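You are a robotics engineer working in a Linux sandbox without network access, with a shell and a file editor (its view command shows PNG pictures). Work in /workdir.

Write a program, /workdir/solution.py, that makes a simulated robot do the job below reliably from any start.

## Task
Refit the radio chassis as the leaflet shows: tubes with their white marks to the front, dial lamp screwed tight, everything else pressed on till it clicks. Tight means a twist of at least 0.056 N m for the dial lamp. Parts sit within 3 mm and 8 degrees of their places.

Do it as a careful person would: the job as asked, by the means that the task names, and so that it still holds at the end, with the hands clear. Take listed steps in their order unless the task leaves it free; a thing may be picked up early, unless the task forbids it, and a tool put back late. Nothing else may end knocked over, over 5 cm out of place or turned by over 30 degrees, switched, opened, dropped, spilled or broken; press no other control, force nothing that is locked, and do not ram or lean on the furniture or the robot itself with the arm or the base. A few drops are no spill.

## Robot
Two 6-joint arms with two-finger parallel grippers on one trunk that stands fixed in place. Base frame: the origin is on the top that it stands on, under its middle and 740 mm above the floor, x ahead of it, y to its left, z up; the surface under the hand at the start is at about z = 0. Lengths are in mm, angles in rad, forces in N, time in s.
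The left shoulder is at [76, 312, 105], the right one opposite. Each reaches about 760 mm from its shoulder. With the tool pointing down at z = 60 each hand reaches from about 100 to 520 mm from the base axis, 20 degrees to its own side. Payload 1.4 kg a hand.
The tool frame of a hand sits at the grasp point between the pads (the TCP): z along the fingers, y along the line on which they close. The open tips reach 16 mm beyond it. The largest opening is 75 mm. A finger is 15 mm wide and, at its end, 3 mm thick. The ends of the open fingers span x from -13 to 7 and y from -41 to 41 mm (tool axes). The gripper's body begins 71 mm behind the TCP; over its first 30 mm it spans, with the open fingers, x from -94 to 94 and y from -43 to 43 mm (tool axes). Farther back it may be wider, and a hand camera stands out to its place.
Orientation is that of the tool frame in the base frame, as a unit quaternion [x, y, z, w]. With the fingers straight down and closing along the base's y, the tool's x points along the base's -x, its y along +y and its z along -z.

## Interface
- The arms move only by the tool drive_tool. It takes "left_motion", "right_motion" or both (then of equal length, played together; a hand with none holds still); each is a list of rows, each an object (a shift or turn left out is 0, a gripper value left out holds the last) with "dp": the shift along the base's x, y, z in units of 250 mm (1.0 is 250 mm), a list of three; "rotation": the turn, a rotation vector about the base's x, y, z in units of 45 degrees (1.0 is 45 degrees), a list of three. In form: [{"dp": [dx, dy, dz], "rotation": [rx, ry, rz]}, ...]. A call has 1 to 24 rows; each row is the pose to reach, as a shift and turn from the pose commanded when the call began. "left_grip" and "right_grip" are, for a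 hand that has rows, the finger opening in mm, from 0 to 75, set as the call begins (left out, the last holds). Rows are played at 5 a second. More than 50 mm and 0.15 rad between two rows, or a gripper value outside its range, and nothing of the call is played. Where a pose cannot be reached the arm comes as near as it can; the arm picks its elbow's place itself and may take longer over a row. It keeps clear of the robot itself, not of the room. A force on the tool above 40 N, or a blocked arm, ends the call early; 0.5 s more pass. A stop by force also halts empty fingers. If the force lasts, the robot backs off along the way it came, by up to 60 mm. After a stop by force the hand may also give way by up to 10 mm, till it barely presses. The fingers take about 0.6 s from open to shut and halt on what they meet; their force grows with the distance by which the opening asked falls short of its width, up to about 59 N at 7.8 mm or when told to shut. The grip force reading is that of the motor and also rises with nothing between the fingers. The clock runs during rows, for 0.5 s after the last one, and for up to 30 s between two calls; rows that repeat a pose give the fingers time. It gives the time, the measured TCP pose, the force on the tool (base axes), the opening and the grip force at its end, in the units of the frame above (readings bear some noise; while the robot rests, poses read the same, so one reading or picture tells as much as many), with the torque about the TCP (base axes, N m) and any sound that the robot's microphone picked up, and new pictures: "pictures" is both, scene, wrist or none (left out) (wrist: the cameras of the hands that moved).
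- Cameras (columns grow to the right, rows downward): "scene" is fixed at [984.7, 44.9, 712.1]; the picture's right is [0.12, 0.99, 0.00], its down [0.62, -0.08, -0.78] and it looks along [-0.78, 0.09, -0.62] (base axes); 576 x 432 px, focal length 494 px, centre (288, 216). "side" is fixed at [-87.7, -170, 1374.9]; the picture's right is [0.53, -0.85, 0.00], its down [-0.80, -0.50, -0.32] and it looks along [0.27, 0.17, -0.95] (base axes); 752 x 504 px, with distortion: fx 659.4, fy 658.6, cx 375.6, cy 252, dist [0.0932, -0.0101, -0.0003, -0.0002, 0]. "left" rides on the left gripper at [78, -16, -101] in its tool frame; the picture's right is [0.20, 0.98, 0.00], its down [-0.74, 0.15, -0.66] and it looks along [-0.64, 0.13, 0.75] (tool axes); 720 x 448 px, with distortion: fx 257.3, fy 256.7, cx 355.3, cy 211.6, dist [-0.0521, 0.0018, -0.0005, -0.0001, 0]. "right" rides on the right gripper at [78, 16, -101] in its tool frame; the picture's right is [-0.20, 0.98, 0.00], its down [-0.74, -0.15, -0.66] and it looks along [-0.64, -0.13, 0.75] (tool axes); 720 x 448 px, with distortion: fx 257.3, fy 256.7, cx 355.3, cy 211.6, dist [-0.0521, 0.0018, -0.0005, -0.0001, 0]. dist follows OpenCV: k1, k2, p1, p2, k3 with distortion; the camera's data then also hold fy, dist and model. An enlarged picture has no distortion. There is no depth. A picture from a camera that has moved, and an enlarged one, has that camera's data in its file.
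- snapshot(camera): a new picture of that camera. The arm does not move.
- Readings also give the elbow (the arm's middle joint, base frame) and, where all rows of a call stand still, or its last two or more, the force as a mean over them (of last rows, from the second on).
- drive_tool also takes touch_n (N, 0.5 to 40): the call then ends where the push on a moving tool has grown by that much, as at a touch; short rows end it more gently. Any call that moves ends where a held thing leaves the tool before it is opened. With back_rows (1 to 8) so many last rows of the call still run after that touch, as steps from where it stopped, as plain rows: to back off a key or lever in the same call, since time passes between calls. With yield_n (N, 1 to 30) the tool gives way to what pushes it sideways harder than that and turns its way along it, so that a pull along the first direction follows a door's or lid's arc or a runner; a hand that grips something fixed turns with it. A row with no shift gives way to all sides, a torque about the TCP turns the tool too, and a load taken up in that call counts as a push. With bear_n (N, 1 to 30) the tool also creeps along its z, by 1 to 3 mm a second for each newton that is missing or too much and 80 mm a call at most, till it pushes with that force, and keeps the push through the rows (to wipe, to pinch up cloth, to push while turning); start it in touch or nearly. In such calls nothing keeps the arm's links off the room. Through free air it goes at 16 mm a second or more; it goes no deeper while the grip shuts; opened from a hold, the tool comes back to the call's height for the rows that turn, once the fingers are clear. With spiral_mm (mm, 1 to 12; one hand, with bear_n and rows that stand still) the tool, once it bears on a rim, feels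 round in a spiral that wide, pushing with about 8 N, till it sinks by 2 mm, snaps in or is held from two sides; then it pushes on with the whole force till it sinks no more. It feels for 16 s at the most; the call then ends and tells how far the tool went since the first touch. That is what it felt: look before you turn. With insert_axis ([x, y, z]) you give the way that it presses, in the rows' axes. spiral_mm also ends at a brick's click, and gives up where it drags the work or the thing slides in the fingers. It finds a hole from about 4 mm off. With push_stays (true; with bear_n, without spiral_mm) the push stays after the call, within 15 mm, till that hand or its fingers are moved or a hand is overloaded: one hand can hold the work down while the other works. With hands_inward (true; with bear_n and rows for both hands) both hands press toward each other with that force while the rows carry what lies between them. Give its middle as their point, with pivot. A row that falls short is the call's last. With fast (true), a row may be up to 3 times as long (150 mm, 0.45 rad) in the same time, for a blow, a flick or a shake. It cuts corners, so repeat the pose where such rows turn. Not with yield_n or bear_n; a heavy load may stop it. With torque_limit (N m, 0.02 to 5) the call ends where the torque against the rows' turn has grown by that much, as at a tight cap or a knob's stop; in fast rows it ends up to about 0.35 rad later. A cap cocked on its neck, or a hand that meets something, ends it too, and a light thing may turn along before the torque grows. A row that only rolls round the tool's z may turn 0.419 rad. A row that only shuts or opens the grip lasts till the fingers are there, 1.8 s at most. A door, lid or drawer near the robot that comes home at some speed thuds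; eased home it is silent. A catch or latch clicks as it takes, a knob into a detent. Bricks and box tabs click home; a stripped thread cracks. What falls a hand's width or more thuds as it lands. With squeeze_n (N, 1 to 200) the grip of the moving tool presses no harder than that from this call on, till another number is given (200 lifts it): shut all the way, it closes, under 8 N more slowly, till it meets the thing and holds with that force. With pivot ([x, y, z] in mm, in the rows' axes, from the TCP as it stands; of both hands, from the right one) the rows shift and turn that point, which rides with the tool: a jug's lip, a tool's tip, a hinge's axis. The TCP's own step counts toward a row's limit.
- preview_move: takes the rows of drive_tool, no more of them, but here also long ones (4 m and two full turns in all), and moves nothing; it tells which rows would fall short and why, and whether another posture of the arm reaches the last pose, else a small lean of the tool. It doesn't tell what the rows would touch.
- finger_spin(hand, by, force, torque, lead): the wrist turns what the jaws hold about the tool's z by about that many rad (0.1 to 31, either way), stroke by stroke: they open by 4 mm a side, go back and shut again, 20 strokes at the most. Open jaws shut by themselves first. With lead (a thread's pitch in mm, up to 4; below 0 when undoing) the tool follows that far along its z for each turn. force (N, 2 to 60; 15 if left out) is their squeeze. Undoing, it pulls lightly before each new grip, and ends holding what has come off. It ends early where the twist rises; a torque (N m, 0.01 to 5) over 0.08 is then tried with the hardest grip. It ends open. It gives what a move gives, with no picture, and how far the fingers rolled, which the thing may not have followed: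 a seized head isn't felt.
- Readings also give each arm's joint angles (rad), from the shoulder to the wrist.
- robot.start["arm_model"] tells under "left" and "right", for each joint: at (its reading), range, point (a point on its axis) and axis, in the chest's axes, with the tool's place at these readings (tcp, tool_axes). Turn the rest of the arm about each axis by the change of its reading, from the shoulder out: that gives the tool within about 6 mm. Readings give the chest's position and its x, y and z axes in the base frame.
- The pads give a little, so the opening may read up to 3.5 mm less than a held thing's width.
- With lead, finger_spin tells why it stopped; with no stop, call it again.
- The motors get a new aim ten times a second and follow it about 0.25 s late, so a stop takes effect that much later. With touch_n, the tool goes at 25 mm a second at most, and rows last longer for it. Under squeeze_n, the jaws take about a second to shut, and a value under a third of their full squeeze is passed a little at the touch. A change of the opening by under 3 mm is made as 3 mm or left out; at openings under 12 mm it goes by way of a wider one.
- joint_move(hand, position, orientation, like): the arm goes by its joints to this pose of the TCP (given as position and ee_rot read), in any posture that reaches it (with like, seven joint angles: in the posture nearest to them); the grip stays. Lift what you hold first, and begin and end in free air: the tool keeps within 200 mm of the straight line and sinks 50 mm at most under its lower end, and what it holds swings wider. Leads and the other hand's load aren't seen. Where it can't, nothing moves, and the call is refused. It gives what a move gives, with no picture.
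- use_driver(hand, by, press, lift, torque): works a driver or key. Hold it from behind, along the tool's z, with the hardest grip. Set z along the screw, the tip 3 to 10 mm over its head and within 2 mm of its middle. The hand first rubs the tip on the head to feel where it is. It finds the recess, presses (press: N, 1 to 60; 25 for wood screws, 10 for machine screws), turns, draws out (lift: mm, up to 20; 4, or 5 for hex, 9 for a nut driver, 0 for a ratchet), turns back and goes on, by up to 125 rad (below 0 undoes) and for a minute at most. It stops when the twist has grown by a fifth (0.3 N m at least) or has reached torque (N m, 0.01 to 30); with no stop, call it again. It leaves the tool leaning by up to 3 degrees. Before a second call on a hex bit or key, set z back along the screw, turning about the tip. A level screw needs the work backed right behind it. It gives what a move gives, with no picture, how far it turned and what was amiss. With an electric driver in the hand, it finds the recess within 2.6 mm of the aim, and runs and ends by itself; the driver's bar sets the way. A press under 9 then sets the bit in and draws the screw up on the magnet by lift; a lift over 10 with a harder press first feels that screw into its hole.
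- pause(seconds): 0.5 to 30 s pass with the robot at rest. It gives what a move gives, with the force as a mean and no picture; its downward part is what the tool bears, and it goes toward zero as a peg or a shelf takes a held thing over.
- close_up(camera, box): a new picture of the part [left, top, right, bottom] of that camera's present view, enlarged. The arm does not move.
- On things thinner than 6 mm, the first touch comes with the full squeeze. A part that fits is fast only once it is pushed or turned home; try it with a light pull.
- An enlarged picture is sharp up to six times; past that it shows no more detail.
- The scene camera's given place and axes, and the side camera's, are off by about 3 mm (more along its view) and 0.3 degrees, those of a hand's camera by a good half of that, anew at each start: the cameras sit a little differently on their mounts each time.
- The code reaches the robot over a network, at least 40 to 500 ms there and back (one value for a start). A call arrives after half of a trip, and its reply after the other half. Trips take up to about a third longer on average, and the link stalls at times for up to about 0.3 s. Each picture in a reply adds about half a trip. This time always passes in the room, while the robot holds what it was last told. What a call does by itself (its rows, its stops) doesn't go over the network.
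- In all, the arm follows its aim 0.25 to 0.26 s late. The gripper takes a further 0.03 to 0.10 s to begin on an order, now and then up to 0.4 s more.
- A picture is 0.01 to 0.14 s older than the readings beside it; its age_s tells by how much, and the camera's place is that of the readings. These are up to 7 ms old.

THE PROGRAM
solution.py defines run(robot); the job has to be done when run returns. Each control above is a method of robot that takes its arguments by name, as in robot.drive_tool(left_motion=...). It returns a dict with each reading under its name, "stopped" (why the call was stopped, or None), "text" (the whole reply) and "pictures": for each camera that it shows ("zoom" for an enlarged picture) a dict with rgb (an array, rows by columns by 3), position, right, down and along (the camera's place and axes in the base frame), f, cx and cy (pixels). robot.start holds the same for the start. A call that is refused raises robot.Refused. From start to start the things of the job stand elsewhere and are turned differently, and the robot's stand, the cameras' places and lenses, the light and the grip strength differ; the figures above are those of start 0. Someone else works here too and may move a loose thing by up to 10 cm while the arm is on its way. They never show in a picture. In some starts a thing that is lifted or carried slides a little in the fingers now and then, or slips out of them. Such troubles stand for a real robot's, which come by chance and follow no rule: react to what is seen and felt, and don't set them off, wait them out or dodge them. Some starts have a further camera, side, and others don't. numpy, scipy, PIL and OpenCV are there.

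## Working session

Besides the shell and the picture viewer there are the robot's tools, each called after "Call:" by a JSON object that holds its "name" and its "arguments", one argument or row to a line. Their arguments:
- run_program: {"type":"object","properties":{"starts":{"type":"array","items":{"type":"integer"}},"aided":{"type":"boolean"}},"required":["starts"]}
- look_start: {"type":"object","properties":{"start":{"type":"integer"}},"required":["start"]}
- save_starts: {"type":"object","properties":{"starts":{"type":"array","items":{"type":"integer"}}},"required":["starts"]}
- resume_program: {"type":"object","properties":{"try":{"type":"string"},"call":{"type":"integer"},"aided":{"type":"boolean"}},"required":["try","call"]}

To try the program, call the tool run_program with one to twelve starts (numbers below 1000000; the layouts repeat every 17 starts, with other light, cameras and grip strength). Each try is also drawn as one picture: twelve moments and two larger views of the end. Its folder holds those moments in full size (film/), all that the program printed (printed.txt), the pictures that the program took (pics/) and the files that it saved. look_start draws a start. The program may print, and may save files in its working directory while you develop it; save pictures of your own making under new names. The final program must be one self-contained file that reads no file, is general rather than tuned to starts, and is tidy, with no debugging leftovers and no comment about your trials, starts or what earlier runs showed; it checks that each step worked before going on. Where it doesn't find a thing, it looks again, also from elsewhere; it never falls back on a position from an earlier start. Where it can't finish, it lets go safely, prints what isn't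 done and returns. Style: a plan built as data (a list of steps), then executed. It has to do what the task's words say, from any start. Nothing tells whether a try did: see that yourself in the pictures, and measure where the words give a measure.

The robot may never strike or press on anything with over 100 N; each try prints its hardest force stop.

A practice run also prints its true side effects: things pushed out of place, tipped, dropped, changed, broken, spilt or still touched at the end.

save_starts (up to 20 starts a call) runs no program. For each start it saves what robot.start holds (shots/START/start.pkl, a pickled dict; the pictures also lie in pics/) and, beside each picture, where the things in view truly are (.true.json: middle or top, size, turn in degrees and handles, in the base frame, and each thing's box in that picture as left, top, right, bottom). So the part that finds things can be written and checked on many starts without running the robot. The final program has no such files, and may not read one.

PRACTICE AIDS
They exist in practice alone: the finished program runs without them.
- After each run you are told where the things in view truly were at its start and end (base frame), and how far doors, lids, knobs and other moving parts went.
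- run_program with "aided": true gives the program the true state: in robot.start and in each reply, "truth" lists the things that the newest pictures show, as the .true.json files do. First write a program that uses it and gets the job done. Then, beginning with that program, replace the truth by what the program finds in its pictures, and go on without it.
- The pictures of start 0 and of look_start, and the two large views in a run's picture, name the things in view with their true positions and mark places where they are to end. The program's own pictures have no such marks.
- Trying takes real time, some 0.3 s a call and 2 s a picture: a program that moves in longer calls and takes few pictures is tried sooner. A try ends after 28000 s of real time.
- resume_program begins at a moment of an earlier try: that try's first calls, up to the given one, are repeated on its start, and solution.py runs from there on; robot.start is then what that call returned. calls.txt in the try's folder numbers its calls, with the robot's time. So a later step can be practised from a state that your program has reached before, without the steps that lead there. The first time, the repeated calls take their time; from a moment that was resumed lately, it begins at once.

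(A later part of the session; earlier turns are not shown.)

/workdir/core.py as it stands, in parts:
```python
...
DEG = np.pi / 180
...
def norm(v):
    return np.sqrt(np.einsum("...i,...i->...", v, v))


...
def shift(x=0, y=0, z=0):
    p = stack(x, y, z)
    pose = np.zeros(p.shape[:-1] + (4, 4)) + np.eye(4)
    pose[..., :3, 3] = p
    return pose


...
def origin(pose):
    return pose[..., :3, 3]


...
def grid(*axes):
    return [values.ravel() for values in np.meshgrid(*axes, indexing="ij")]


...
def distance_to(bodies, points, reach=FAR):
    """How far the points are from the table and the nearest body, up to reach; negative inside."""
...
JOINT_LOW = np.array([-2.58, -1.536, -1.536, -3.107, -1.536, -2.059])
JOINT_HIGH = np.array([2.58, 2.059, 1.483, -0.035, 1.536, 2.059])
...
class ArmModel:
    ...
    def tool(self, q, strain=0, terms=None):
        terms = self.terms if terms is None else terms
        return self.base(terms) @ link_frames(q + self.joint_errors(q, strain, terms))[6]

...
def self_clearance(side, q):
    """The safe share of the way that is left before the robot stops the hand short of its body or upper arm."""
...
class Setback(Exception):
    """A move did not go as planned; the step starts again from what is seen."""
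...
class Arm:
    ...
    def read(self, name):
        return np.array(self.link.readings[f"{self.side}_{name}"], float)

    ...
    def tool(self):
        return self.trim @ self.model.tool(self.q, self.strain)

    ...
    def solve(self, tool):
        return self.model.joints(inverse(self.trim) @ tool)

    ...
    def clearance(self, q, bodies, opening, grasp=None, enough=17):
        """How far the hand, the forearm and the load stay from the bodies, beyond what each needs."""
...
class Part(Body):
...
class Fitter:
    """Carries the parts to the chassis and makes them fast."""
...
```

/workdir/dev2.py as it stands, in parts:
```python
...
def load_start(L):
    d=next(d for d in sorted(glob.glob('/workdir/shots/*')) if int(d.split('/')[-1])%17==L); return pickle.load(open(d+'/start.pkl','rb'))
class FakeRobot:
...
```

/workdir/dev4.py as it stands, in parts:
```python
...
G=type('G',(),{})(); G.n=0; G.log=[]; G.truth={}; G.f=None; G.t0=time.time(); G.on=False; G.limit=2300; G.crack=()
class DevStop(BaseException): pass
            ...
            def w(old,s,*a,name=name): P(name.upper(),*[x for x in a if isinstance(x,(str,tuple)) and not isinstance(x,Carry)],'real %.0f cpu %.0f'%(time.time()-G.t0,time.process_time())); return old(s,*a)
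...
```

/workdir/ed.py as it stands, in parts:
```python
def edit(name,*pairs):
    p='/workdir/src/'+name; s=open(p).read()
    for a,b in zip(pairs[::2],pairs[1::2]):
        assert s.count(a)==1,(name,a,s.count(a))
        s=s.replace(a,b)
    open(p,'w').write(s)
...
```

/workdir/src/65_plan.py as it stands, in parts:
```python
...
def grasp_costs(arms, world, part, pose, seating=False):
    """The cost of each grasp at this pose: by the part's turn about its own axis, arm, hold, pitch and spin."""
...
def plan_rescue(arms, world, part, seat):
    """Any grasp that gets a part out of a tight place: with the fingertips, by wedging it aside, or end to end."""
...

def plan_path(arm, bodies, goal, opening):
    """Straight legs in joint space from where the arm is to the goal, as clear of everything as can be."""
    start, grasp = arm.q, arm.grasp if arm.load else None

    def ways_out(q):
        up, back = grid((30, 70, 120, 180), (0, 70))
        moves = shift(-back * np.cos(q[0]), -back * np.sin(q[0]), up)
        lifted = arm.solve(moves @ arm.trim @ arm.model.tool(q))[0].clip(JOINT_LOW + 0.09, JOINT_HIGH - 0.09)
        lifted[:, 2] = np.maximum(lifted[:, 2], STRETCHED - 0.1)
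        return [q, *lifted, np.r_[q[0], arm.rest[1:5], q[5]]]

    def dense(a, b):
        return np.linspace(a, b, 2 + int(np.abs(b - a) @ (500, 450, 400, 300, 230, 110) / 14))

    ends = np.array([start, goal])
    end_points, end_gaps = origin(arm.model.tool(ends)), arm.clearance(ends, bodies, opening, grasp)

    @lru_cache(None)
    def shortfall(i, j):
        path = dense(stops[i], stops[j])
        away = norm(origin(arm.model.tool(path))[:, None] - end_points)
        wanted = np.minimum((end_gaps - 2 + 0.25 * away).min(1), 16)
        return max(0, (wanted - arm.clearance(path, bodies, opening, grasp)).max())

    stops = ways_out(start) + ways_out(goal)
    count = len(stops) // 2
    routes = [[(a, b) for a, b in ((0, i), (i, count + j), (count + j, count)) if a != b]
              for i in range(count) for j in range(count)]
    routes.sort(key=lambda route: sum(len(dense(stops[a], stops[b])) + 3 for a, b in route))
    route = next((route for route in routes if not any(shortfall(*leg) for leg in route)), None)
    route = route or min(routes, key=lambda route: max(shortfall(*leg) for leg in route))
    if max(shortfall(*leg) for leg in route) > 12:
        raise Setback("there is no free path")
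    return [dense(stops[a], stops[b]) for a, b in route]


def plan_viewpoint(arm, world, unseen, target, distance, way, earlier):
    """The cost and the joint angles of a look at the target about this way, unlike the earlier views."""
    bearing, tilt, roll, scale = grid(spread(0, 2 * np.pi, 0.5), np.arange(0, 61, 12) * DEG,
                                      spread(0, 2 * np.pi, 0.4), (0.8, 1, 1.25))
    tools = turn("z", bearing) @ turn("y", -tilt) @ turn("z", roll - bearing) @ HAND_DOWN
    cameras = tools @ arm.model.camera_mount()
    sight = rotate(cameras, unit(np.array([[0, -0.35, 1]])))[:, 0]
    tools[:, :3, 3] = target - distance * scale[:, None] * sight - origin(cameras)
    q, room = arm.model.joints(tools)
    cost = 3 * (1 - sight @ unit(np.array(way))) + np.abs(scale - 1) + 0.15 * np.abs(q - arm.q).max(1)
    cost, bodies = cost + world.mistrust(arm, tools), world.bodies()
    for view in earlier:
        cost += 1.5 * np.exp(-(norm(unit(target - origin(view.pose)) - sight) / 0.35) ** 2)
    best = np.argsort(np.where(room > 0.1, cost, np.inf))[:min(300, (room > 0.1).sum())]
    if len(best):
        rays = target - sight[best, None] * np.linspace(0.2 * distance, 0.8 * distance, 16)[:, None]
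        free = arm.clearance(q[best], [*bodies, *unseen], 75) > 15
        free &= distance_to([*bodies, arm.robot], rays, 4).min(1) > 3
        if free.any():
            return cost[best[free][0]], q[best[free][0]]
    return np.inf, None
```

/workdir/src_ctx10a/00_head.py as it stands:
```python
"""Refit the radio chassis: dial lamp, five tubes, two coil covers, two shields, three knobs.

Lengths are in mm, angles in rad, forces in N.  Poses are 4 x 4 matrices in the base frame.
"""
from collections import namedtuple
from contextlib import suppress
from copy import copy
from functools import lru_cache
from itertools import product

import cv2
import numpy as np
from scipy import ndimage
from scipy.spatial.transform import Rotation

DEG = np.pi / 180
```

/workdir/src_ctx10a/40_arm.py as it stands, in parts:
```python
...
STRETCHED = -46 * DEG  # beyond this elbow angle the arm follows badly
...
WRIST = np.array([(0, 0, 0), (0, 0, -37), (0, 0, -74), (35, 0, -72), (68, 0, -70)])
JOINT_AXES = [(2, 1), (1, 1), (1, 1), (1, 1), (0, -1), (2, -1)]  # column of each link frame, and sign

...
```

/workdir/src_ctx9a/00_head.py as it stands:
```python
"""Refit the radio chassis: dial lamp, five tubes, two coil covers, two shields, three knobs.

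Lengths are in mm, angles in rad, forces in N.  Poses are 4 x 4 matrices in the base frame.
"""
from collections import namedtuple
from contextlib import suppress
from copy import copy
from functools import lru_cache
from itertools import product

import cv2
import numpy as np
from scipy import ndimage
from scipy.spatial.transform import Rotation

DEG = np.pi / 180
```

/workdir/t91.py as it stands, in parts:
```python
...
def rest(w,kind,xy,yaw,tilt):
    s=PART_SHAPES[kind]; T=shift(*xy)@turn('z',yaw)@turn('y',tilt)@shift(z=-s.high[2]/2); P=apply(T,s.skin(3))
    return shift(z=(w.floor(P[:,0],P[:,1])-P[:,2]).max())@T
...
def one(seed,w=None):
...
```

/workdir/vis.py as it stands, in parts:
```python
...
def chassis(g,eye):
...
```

```bash
cd /workdir; cat > t92.py <<'E'
from t91 import *
import core
old=core.plan_path
def pp(arm,bodies,goal,opening):
    try: return old(arm,bodies,goal,opening)
    except Setback:
        g=arm.grasp if arm.load else None; Q=np.array([arm.q,goal])
        if not hasattr(G,'case'):
            G.case=1; pr=lambda *a:print(*a,file=sys.stderr); pr('NOPATH',arm.side,(Q/DEG).round(),origin(arm.model.tool(Q)).round(),'gaps',arm.clearance(Q,bodies,opening,g),'self',self_clearance(arm.side,Q),len(bodies))
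            for q in Q:
                up, back = grid((30, 70, 120, 180), (0, 70))
                moves = shift(-back * np.cos(q[0]), -back * np.sin(q[0]), up)
                l = arm.solve(moves @ arm.trim @ arm.model.tool(q))[0].clip(JOINT_LOW + 0.09, JOINT_HIGH - 0.09)
                for x in [*l,np.r_[q[0], arm.rest[1:5], q[5]]]:
                    p=np.linspace(q,x,12); pr((x/DEG).round(),origin(arm.model.tool(x)).round(),arm.clearance(p,bodies,opening,g).round(),self_clearance(arm.side,p).min().round())
        raise
core.plan_path=pp
for s in sys.argv[1:]:
    one(int(s))
    if hasattr(G,'case'): del G.case
E
OMP_NUM_THREADS=1 python3 t92.py 14 > a.txt 2>&1 & OMP_NUM_THREADS=1 python3 t92.py 9 2>&1 | cut -c1-200; wait; cut -c1-200 a.txt
```

```text
NOPATH right [[ 73.  35. -29. -30.  19.  37.]
 [ 75. -13.  33.  -8.   2.  64.]] [[ 230.  155.  120.]
 [  65. -152.  103.]] gaps [17. 17.] self [18. 18.] 16
[ 73.  37. -39. -22.  19.  37.] [230. 155. 150.] [17. 17. 17. 17. 17. 17. 17. 17. 17. 17. 17. 17.] 18.0
[ 73.  17. -11. -31.  19.  37.] [210.  88. 150.] [17. 17. 17. 17. 17. 17. 17. 17. 17. 17. 17. 17.] 18.0
[ 73.  45. -64.  -7.  19.  37.] [232. 161. 192.] [17. 17. 17. 17. 17. 17. 17. 17. 17. 17. 17. 17.] 18.0
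[ 73.  19. -23. -21.  19.  37.] [210.  88. 190.] [17. 17. 17. 17. 17. 17. 17. 17. 17. 17. 17. 17.] 18.0
[ 73.  47. -76.  -7.  19.  37.] [238. 180. 239.] [17. 17. 17. 17. 17. 17. 17. 17. 17. 17. 17. 10.] 10.0
[ 73.  26. -44.  -7.  19.  37.] [211.  93. 242.] [17. 17. 17. 17. 17. 17. 17. 17. 17. 17. 17. 17.] 18.0
[ 73.  43. -76.  -7.  19.  37.] [235. 169. 275.] [17. 17. 17. 17. 17. 17. 17. 17. 17. 17. 17. 10.] 10.0
[ 73.  37. -76.  -7.  19.  37.] [229. 152. 320.] [17. 17. 17. 17. 17. 17. 17. 17. 17. 17. 17. 10.] 10.0
[ 73. -26.   6. -14.   0.  37.] [ 99. -82. 262.] [17. 17. 17. 17.  9.  3.  5. 11. 17. 17. 17. 17.] 3.0
[ 75. -13.  26.  -7.   2.  64.] [  71. -129.  127.] [17. 17. 17. 17. 17. 17. 17. 17. 17. 17. 17. 17.] 18.0
[ 75. -29.  36.  -7.   2.  64.] [  59. -172.  123.] [17. 17. 17. 17. 16. 15. 14. 13. 12. 11. 10.  9.] 9.0
[ 75. -12.  16.  -7.   2.  64.] [ 81. -93. 163.] [17. 17. 17. 17. 17. 17. 17. 17. 17. 17. 17. 17.] 18.0
[ 75. -27.  26.  -7.   2.  64.] [  68. -138.  163.] [17. 17. 17. 17. 17. 17. 17. 17. 17. 17. 17. 17.] 18.0
[ 75. -10.   2.  -7.   2.  64.] [ 93. -48. 216.] [17. 17. 17. 17. 17. 17. 17. 17. 15. 12. 10.  8.] 8.0
[ 75. -24.  12.  -7.   2.  64.] [ 80. -97. 220.] [17. 17. 17. 17. 17. 17. 17. 17. 17. 17. 17. 17.] 18.0
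[ 75.  -3. -19.  -7.   2.  64.] [108.   9. 293.] [ 17.  17.  17.  17.  16.  10.   5.  -0.  -5. -10. -14. -18.] -14.0
[ 75. -17.  -8.  -7.   2.  64.] [ 93. -47. 299.] [17. 17. 17. 17. 17. 17. 17. 17. 17. 17. 17. 17.] 18.0
[ 75. -26.   6. -14.   0.  64.] [ 83. -64. 271.] [17. 17. 17. 17. 17. 17. 17. 17. 17. 17. 17. 17.] 18.0
9 ok  co7 la*14 la6 bl0 bl0 sm0 sm0 la0 co0 co7 co0 sh5 sh0 sh10 sh5 sh0 kn1 kn2 kn*20 kn1 t49 1x 'press on knob 3 of 3': there is no free path.
NOPATH left [[-82.  27.  -5. -23.   0. -79.]
 [-56.  -0.  15. -15.  -0.  63.]] [[ 68. -85.  57.]
 [234. 113. 122.]] gaps [10.2 17. ] self [10.2 18. ] 15
[-82.  27. -10. -17.  -0. -79.] [ 68. -85.  87.] [10. 10. 11. 11. 11. 12. 13. 14. 14. 15. 16. 17.] 10.0
[-82.  11.  11. -22.  -0. -79.] [ 59. -16.  87.] [ 10.   8.   6.   5.   4.   5.   4.  -0.  -4.  -8. -14. -20.] -15.0
[-82.  27. -20.  -8.  -0. -79.] [ 68. -85. 127.] [10. 11. 12. 14. 16. 17. 17. 17. 17. 16. 15. 14.] 10.0
[-82.  10.   2. -13.  -0. -79.] [ 59. -16. 127.] [ 10.   8.   8.   9.  12.   8.   4.   0.  -4.  -8. -14. -20.] -15.0
[-82.  30. -36.  -7.  -0. -79.] [  75. -138.  180.] [10. 14. 17. 17. 13.  7.  2.  1.  0. -0. -1. -1.] -1.0
[-82.  12. -11.  -7.  -0. -79.] [ 62. -39. 177.] [ 10.  10.  13.  17.  16.  13.  10.   6.   3.  -1.  -5. -10.] -9.0
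[-82.  45. -76.  -7.  -0. -79.] [  87. -228.  275.] [ 10.  17.   7.  -3. -11. -21. -28. -34. -37. -39. -38. -36.] -25.0
[-82.  17. -33.  -7.  -0. -79.] [  71. -104.  250.] [10. 15. 17. 13.  9.  9.  9.  9. 10. 12. 14. 10.] 9.0
[-82. -26.   6. -14.   0. -79.] [ 50.  54. 277.] [ 10.  14.  11.   2.  -9. -24. -24. -24. -13.  -0.   1.   4.] -18.0
[-56.  -0.   8.  -9.  -0.  63.] [234. 113. 152.] [17. 17. 17. 17. 17. 17. 17. 17. 17. 17. 17. 17.] 18.0
[-56. -15.  21.  -7.  -0.  63.] [196. 169. 151.] [17. 17. 17. 17. 17. 17. 17. 17. 17. 17. 17. 17.] 18.0
[-56.   1.  -3.  -7.  -0.  63.] [252.  86. 191.] [17. 17. 17. 17. 17. 17. 17. 17. 17. 17. 17. 17.] 18.0
[-56. -13.  11.  -7.  -0.  63.] [217. 139. 191.] [17. 17. 17. 17. 17. 17. 17. 17. 17. 17. 17. 17.] 18.0
[-56.   6. -19.  -7.  -0.  63.] [281.  44. 249.] [17. 17. 17. 17. 14. 17. 17. 17. 17. 17. 17. 17.] 18.0
[-56.  -9.  -5.  -7.  -0.  63.] [243. 100. 250.] [17. 17. 17. 17. 17. 17. 17. 17. 17. 17. 17. 17.] 18.0
[-56.  18. -52.  -7.  -0.  63.] [324. -20. 346.] [17. 17.  6. 17. 17. 17. 17. 17. 17. 17. 17. 17.] 18.0
[-56.  -1. -29.  -7.  -0.  63.] [277.  50. 336.] [17. 17. 17. 17. 17. 17. 17. 17. 17. 17. 17. 17.] 18.0
[-56. -26.   6. -14.   0.  63.] [223. 129. 271.] [17. 17. 17. 17. 17. 17. 17. 17. 17. 17. 17. 17.] 18.0
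14 FAIL  co5 co6 la*15 la5 bl0 bl0 sm0 sm0 la0 co0 co0 sh5 sh0 sh10 sh5 sh0 kn1 kn1 kn1 t44 10x 'press on knob 3 of 3': there is no free path. | 1x FAILED knob@[ 68. -85. 125.] lean 0 in board [-226. 
```

```bash
cd /workdir; cat > /tmp/e1.py <<'E'
from ed import *
edit('00_head.py','from scipy.spatial.transform import Rotation','from scipy.sparse.csgraph import dijkstra\nfrom scipy.spatial.transform import Rotation')
s=open('src/65_plan.py').read(); a=s.index('def plan_path('); b=s.index('def plan_viewpoint(')
s=s[:a]+'''def plan_path(arm, bodies, goal, opening):
    """Straight legs in joint space from where the arm is to the goal, as clear of everything as can be."""
    def ways_out(q):
        up, way = grid((30, 70, 120, 180), (0, 1, 2))
        x, y = 70 * np.array([(0, 0), (-np.cos(q[0]), -np.sin(q[0])), (1, 0)])[way].T
        lifted = arm.solve(shift(x, y, up) @ arm.trim @ arm.model.tool(q))[0].clip(JOINT_LOW + 0.09, JOINT_HIGH - 0.09)
        lifted[:, 2] = np.maximum(lifted[:, 2], STRETCHED - 0.1)
        return [*lifted, np.r_[q[0], arm.rest[1:5], q[5]]]

    def dense(i, j):
        return np.linspace(stops[i], stops[j], lengths[i, j])

    def shortfall(path):
        away = norm(origin(arm.model.tool(path))[:, None] - end_points)
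        wanted = np.minimum((end_gaps - 2 + 0.25 * away).min(1), 16)
        return max(0, (wanted - arm.clearance(path, bodies, opening, grasp)).max())

    stops, grasp = np.array([arm.q, goal, *ways_out(arm.q), *ways_out(goal)]), arm.grasp if arm.load else None
    end_points, end_gaps = origin(arm.model.tool(stops[:2])), arm.clearance(stops[:2], bodies, opening, grasp)
    lengths = 2 + (np.abs(stops[:, None] - stops) @ JOINT_LEVERS / 14).astype(int)
    costs, shortfalls = lengths + 3.0, {}
    while True:
        before = dijkstra(costs, indices=0, return_predecessors=True)[1]
        route = [(before[1], 1)]
        while route[0][0]:
            route.insert(0, (before[route[0][0]], route[0][0]))
        if all(leg in shortfalls for leg in route):
            break
        for leg in set(route) - set(shortfalls):
            shortfalls[leg] = shortfalls[leg[::-1]] = shortfall(dense(*leg))
            costs[leg] = costs[leg[::-1]] = costs[leg] + 20 * shortfalls[leg] * (1 + shortfalls[leg])
    if max(shortfalls[leg] for leg in route) > 12:
        raise Setback("there is no free path")
    return [dense(*leg) for leg in route]


'''+s[b:]
open('src/65_plan.py','w').write(s)
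edit('40_arm.py','JOINT_AXES = [','JOINT_LEVERS = np.array([500, 450, 400, 300, 230, 110])  # about how far the hand goes for each rad of a joint\nJOINT_AXES = [')
E
PYTHONPATH=. python3 /tmp/e1.py; python3 build.py; export OMP_NUM_THREADS=1
cat > t93.py <<'E'
"where an upright knob can be taken near the robot"
from t91 import *
f=Fitter(FakeRobot(load_start(1))); B=shift(360,60); w=f.world
w.board.pose,w.chassis.pose,w.leaflet.pose=B,B@shift(12),B@shift(180)
Y=np.arange(-20,-481,-20); print('    ',*['%4d'%y for y in Y])
for x in range(170,39,-10):
    o=[]
    for y in Y:
        p=Part('knob',shift(x,y,0)); w.parts=[p]
        if distance_to(w.robot,p.middle+(0,0,10),20)<16: o.append('   #'); continue
        c=grasp_costs(f.arms,w,p,p.pose)[0]; a=np.unravel_index(c.argmin(),c.shape)[0]
        if np.isfinite(c.min()): o.append('%s%3.0f'%('lr'[a],c.min()))
        else: c=plan_rescue(f.arms,w,p,p.pose); o.append('   .' if c.arm is None else '%s%3.0f'%(c.arm.side[0].upper(),c.cost))
    print('%4d'%x,*o,flush=True)
E
(python3 t91.py 9 15 5 > a.txt 2>&1 &); timeout 550 python3 t93.py; cat a.txt | cut -c1-300
```

```text
      -20  -40  -60  -80 -100 -120 -140 -160 -180 -200 -220 -240 -260 -280 -300 -320 -340 -360 -380 -400 -420 -440 -460 -480
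 170 l  0 l  0 l  0 l  0 r  0 r  0 r  0 r  0 r  0 r  0 r  0 r  0 r  0 r  1 r  0 r  1 r  0 r  0 r  0 r  0 r  0 r  0 r  0 r  0
 160 l  0 l  0 l  0 l  0 r  0 r  0 r  0 r  0 r  0 r  0 r  0 r  0 r  1 r  1 r  1 r  1 r  1 r  1 r  1 r  0 r  0 r  0 r  0 r  0
 150 l  0 l  0 l  0 l  0 l  0 r  0 r  0 r  0 r  0 r  0 r  0 r  1 r  1 r  1 r  1 r  3 r  4 r  1 r  1 r  0 r  0 r  0 r  0 r  0
 140 l  0 l  0 l  0 l  0 l  0 r  0 r  0 r  0 r  0 r  0 r  0 r  1 r  4 R 15    .    . R 15 r  5 r  1 r  1 r  0 r  0 r  0 r  0
 130 l  0 l  0 l  0 l  0 l  0 r  0 r  0 r  0 r  0 r  0 r  1 r  2    .    .    .    .    . R 19 r  5 r  1 r  0 r  0 r  0 r  0
 120 l  0 l  0 l  0 r  0 l  0 r  0 r  0 r  0 r  0 r  1 r  2 R 17    .    .    #    .    .    .    . r  2 r  1 r  0 r  0 r  0
 110 l  0 r  0 r  0 r  0 l  0 r  0 r  0 r  0 r  1    #    #    #    #    #    #    #    #    #    #    # r  1 r  0 r  0 r  0
 100 l  0 l  0 r  0 r  0 r  0 r  0 r  0 r  0 r  1    #    #    #    #    #    #    #    #    #    #    # r  2 r  0 r  0 r  0
  90 l  1 l  0 r  0 l  0 r  0 r  0 r  0 r  1 r  3    #    #    #    #    #    #    #    #    #    #    # r  3 r  1 r  0 r  0
  80 l  1 l  1 l  0 r  0 r  0 r  0 r  0 r  1 R 16    #    #    #    #    #    #    #    #    #    #    # r  3 r  1 r  0 r  0
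  70 r  3 r  1 l  1 l  1 r  0 r  0 r  0 r  1    .    #    #    #    #    #    #    #    #    #    #    # r  3 r  1 r  0 r  0
  60    # r  4 r  1 l  1 r  0 r  0 r  0 r  1    .    #    #    #    #    #    #    #    #    #    #    # r  3 r  1 r  0 r  0
  50    #    # r  2 l  1 r  0 r  0 r  0 r  1    .    #    #    #    #    #    #    #    #    #    #    # r  3 r  1 r  0 r  0
  40    #    # R 17 l  1 r  1 r  1 r  1 r  1    .    #    #    #    #    #    #    #    #    #    #    # r  3 r  1 r  0 r  0
```

```bash
cd /workdir && ls -lt | head -30 && cat a.txt 2>/dev/null | tail -30; awk 'length>120' src/*.py | head; wc -l src/*.py; cmp solution.py final_v1.py && echo same
```

```text
total 545892
-rw-r--r--   1 agent agent        96 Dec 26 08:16 a.txt
-rw-r--r--   1 agent agent       771 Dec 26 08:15 t93.py
-rw-r--r--   1 agent agent    106503 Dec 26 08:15 core.py
-rw-r--r--   1 agent agent      1098 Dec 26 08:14 t92.py
-rw-r--r--   1 agent agent      1393 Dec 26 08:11 b.txt
-rw-r--r--   1 agent agent      4438 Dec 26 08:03 t91.py
-rw-r--r--   1 agent agent      1185 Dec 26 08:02 t90.py
-rw-r--r--   1 agent agent       826 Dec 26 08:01 t89.py
drwxr-xr-x 122 agent agent      4096 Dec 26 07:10 runs
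-rw-r--r--   1 agent agent    106276 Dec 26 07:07 final_v1.py
-rw-r--r--   1 agent agent      1483 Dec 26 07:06 t47.py
-rw-r--r--   1 agent agent    106276 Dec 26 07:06 solution.py
-rw-r--r--   1 agent agent      8393 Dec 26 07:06 dev4.py
drwxr-xr-x   2 agent agent      4096 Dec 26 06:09 __pycache__
-rw-r--r--   1 agent agent       191 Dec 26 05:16 fn.sh
-rw-r--r--   1 agent agent       573 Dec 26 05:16 dropsol.py
drwxr-xr-x   2 agent agent      4096 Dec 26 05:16 src_ctx10a
-rw-r--r--   1 agent agent       481 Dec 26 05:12 t88.py
-rw-r--r--   1 agent agent      1038 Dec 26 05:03 t87.py
-rw-r--r--   1 agent agent       955 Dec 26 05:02 t86.py
-rw-r--r--   1 agent agent       640 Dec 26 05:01 t85.py
-rw-r--r--   1 agent agent 240206757 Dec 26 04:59 takes.pkl
-rw-r--r--   1 agent agent      2114 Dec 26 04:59 t84.py
-rw-r--r--   1 agent agent 146507836 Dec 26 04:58 near.pkl
-rw-r--r--   1 agent agent      1784 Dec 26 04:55 t83.py
-rw-r--r--   1 agent agent       163 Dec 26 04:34 devsol_last.py
-rw-r--r--   1 agent agent       950 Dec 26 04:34 cracksol.py
-rw-r--r--   1 agent agent       597 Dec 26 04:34 t82.py
9 ok  co7 la*14 la6 bl0 bl0 sm0 sm0 la0 co0 co7 co0 sh5 sh0 sh10 sh5 sh0 kn1 kn2 kn*20 kn1 t43 
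    17 src/00_head.py
    93 src/10_geometry.py
   143 src/20_shapes.py
   136 src/25_things.py
   180 src/30_vision.py
   196 src/40_arm.py
   211 src/50_motion.py
   100 src/60_world.py
   202 src/62_search.py
    34 src/63_locate.py
   226 src/65_plan.py
   107 src/70_sight.py
   119 src/75_scout.py
   295 src/80_job.py
    50 src/90_plan.py
  2109 total
same
```

```bash
cd /workdir; ps aux | grep python | head
```

```text
agent    12442  0.0  0.0   4320  2688 ?        S    08:16   0:00 grep python
```

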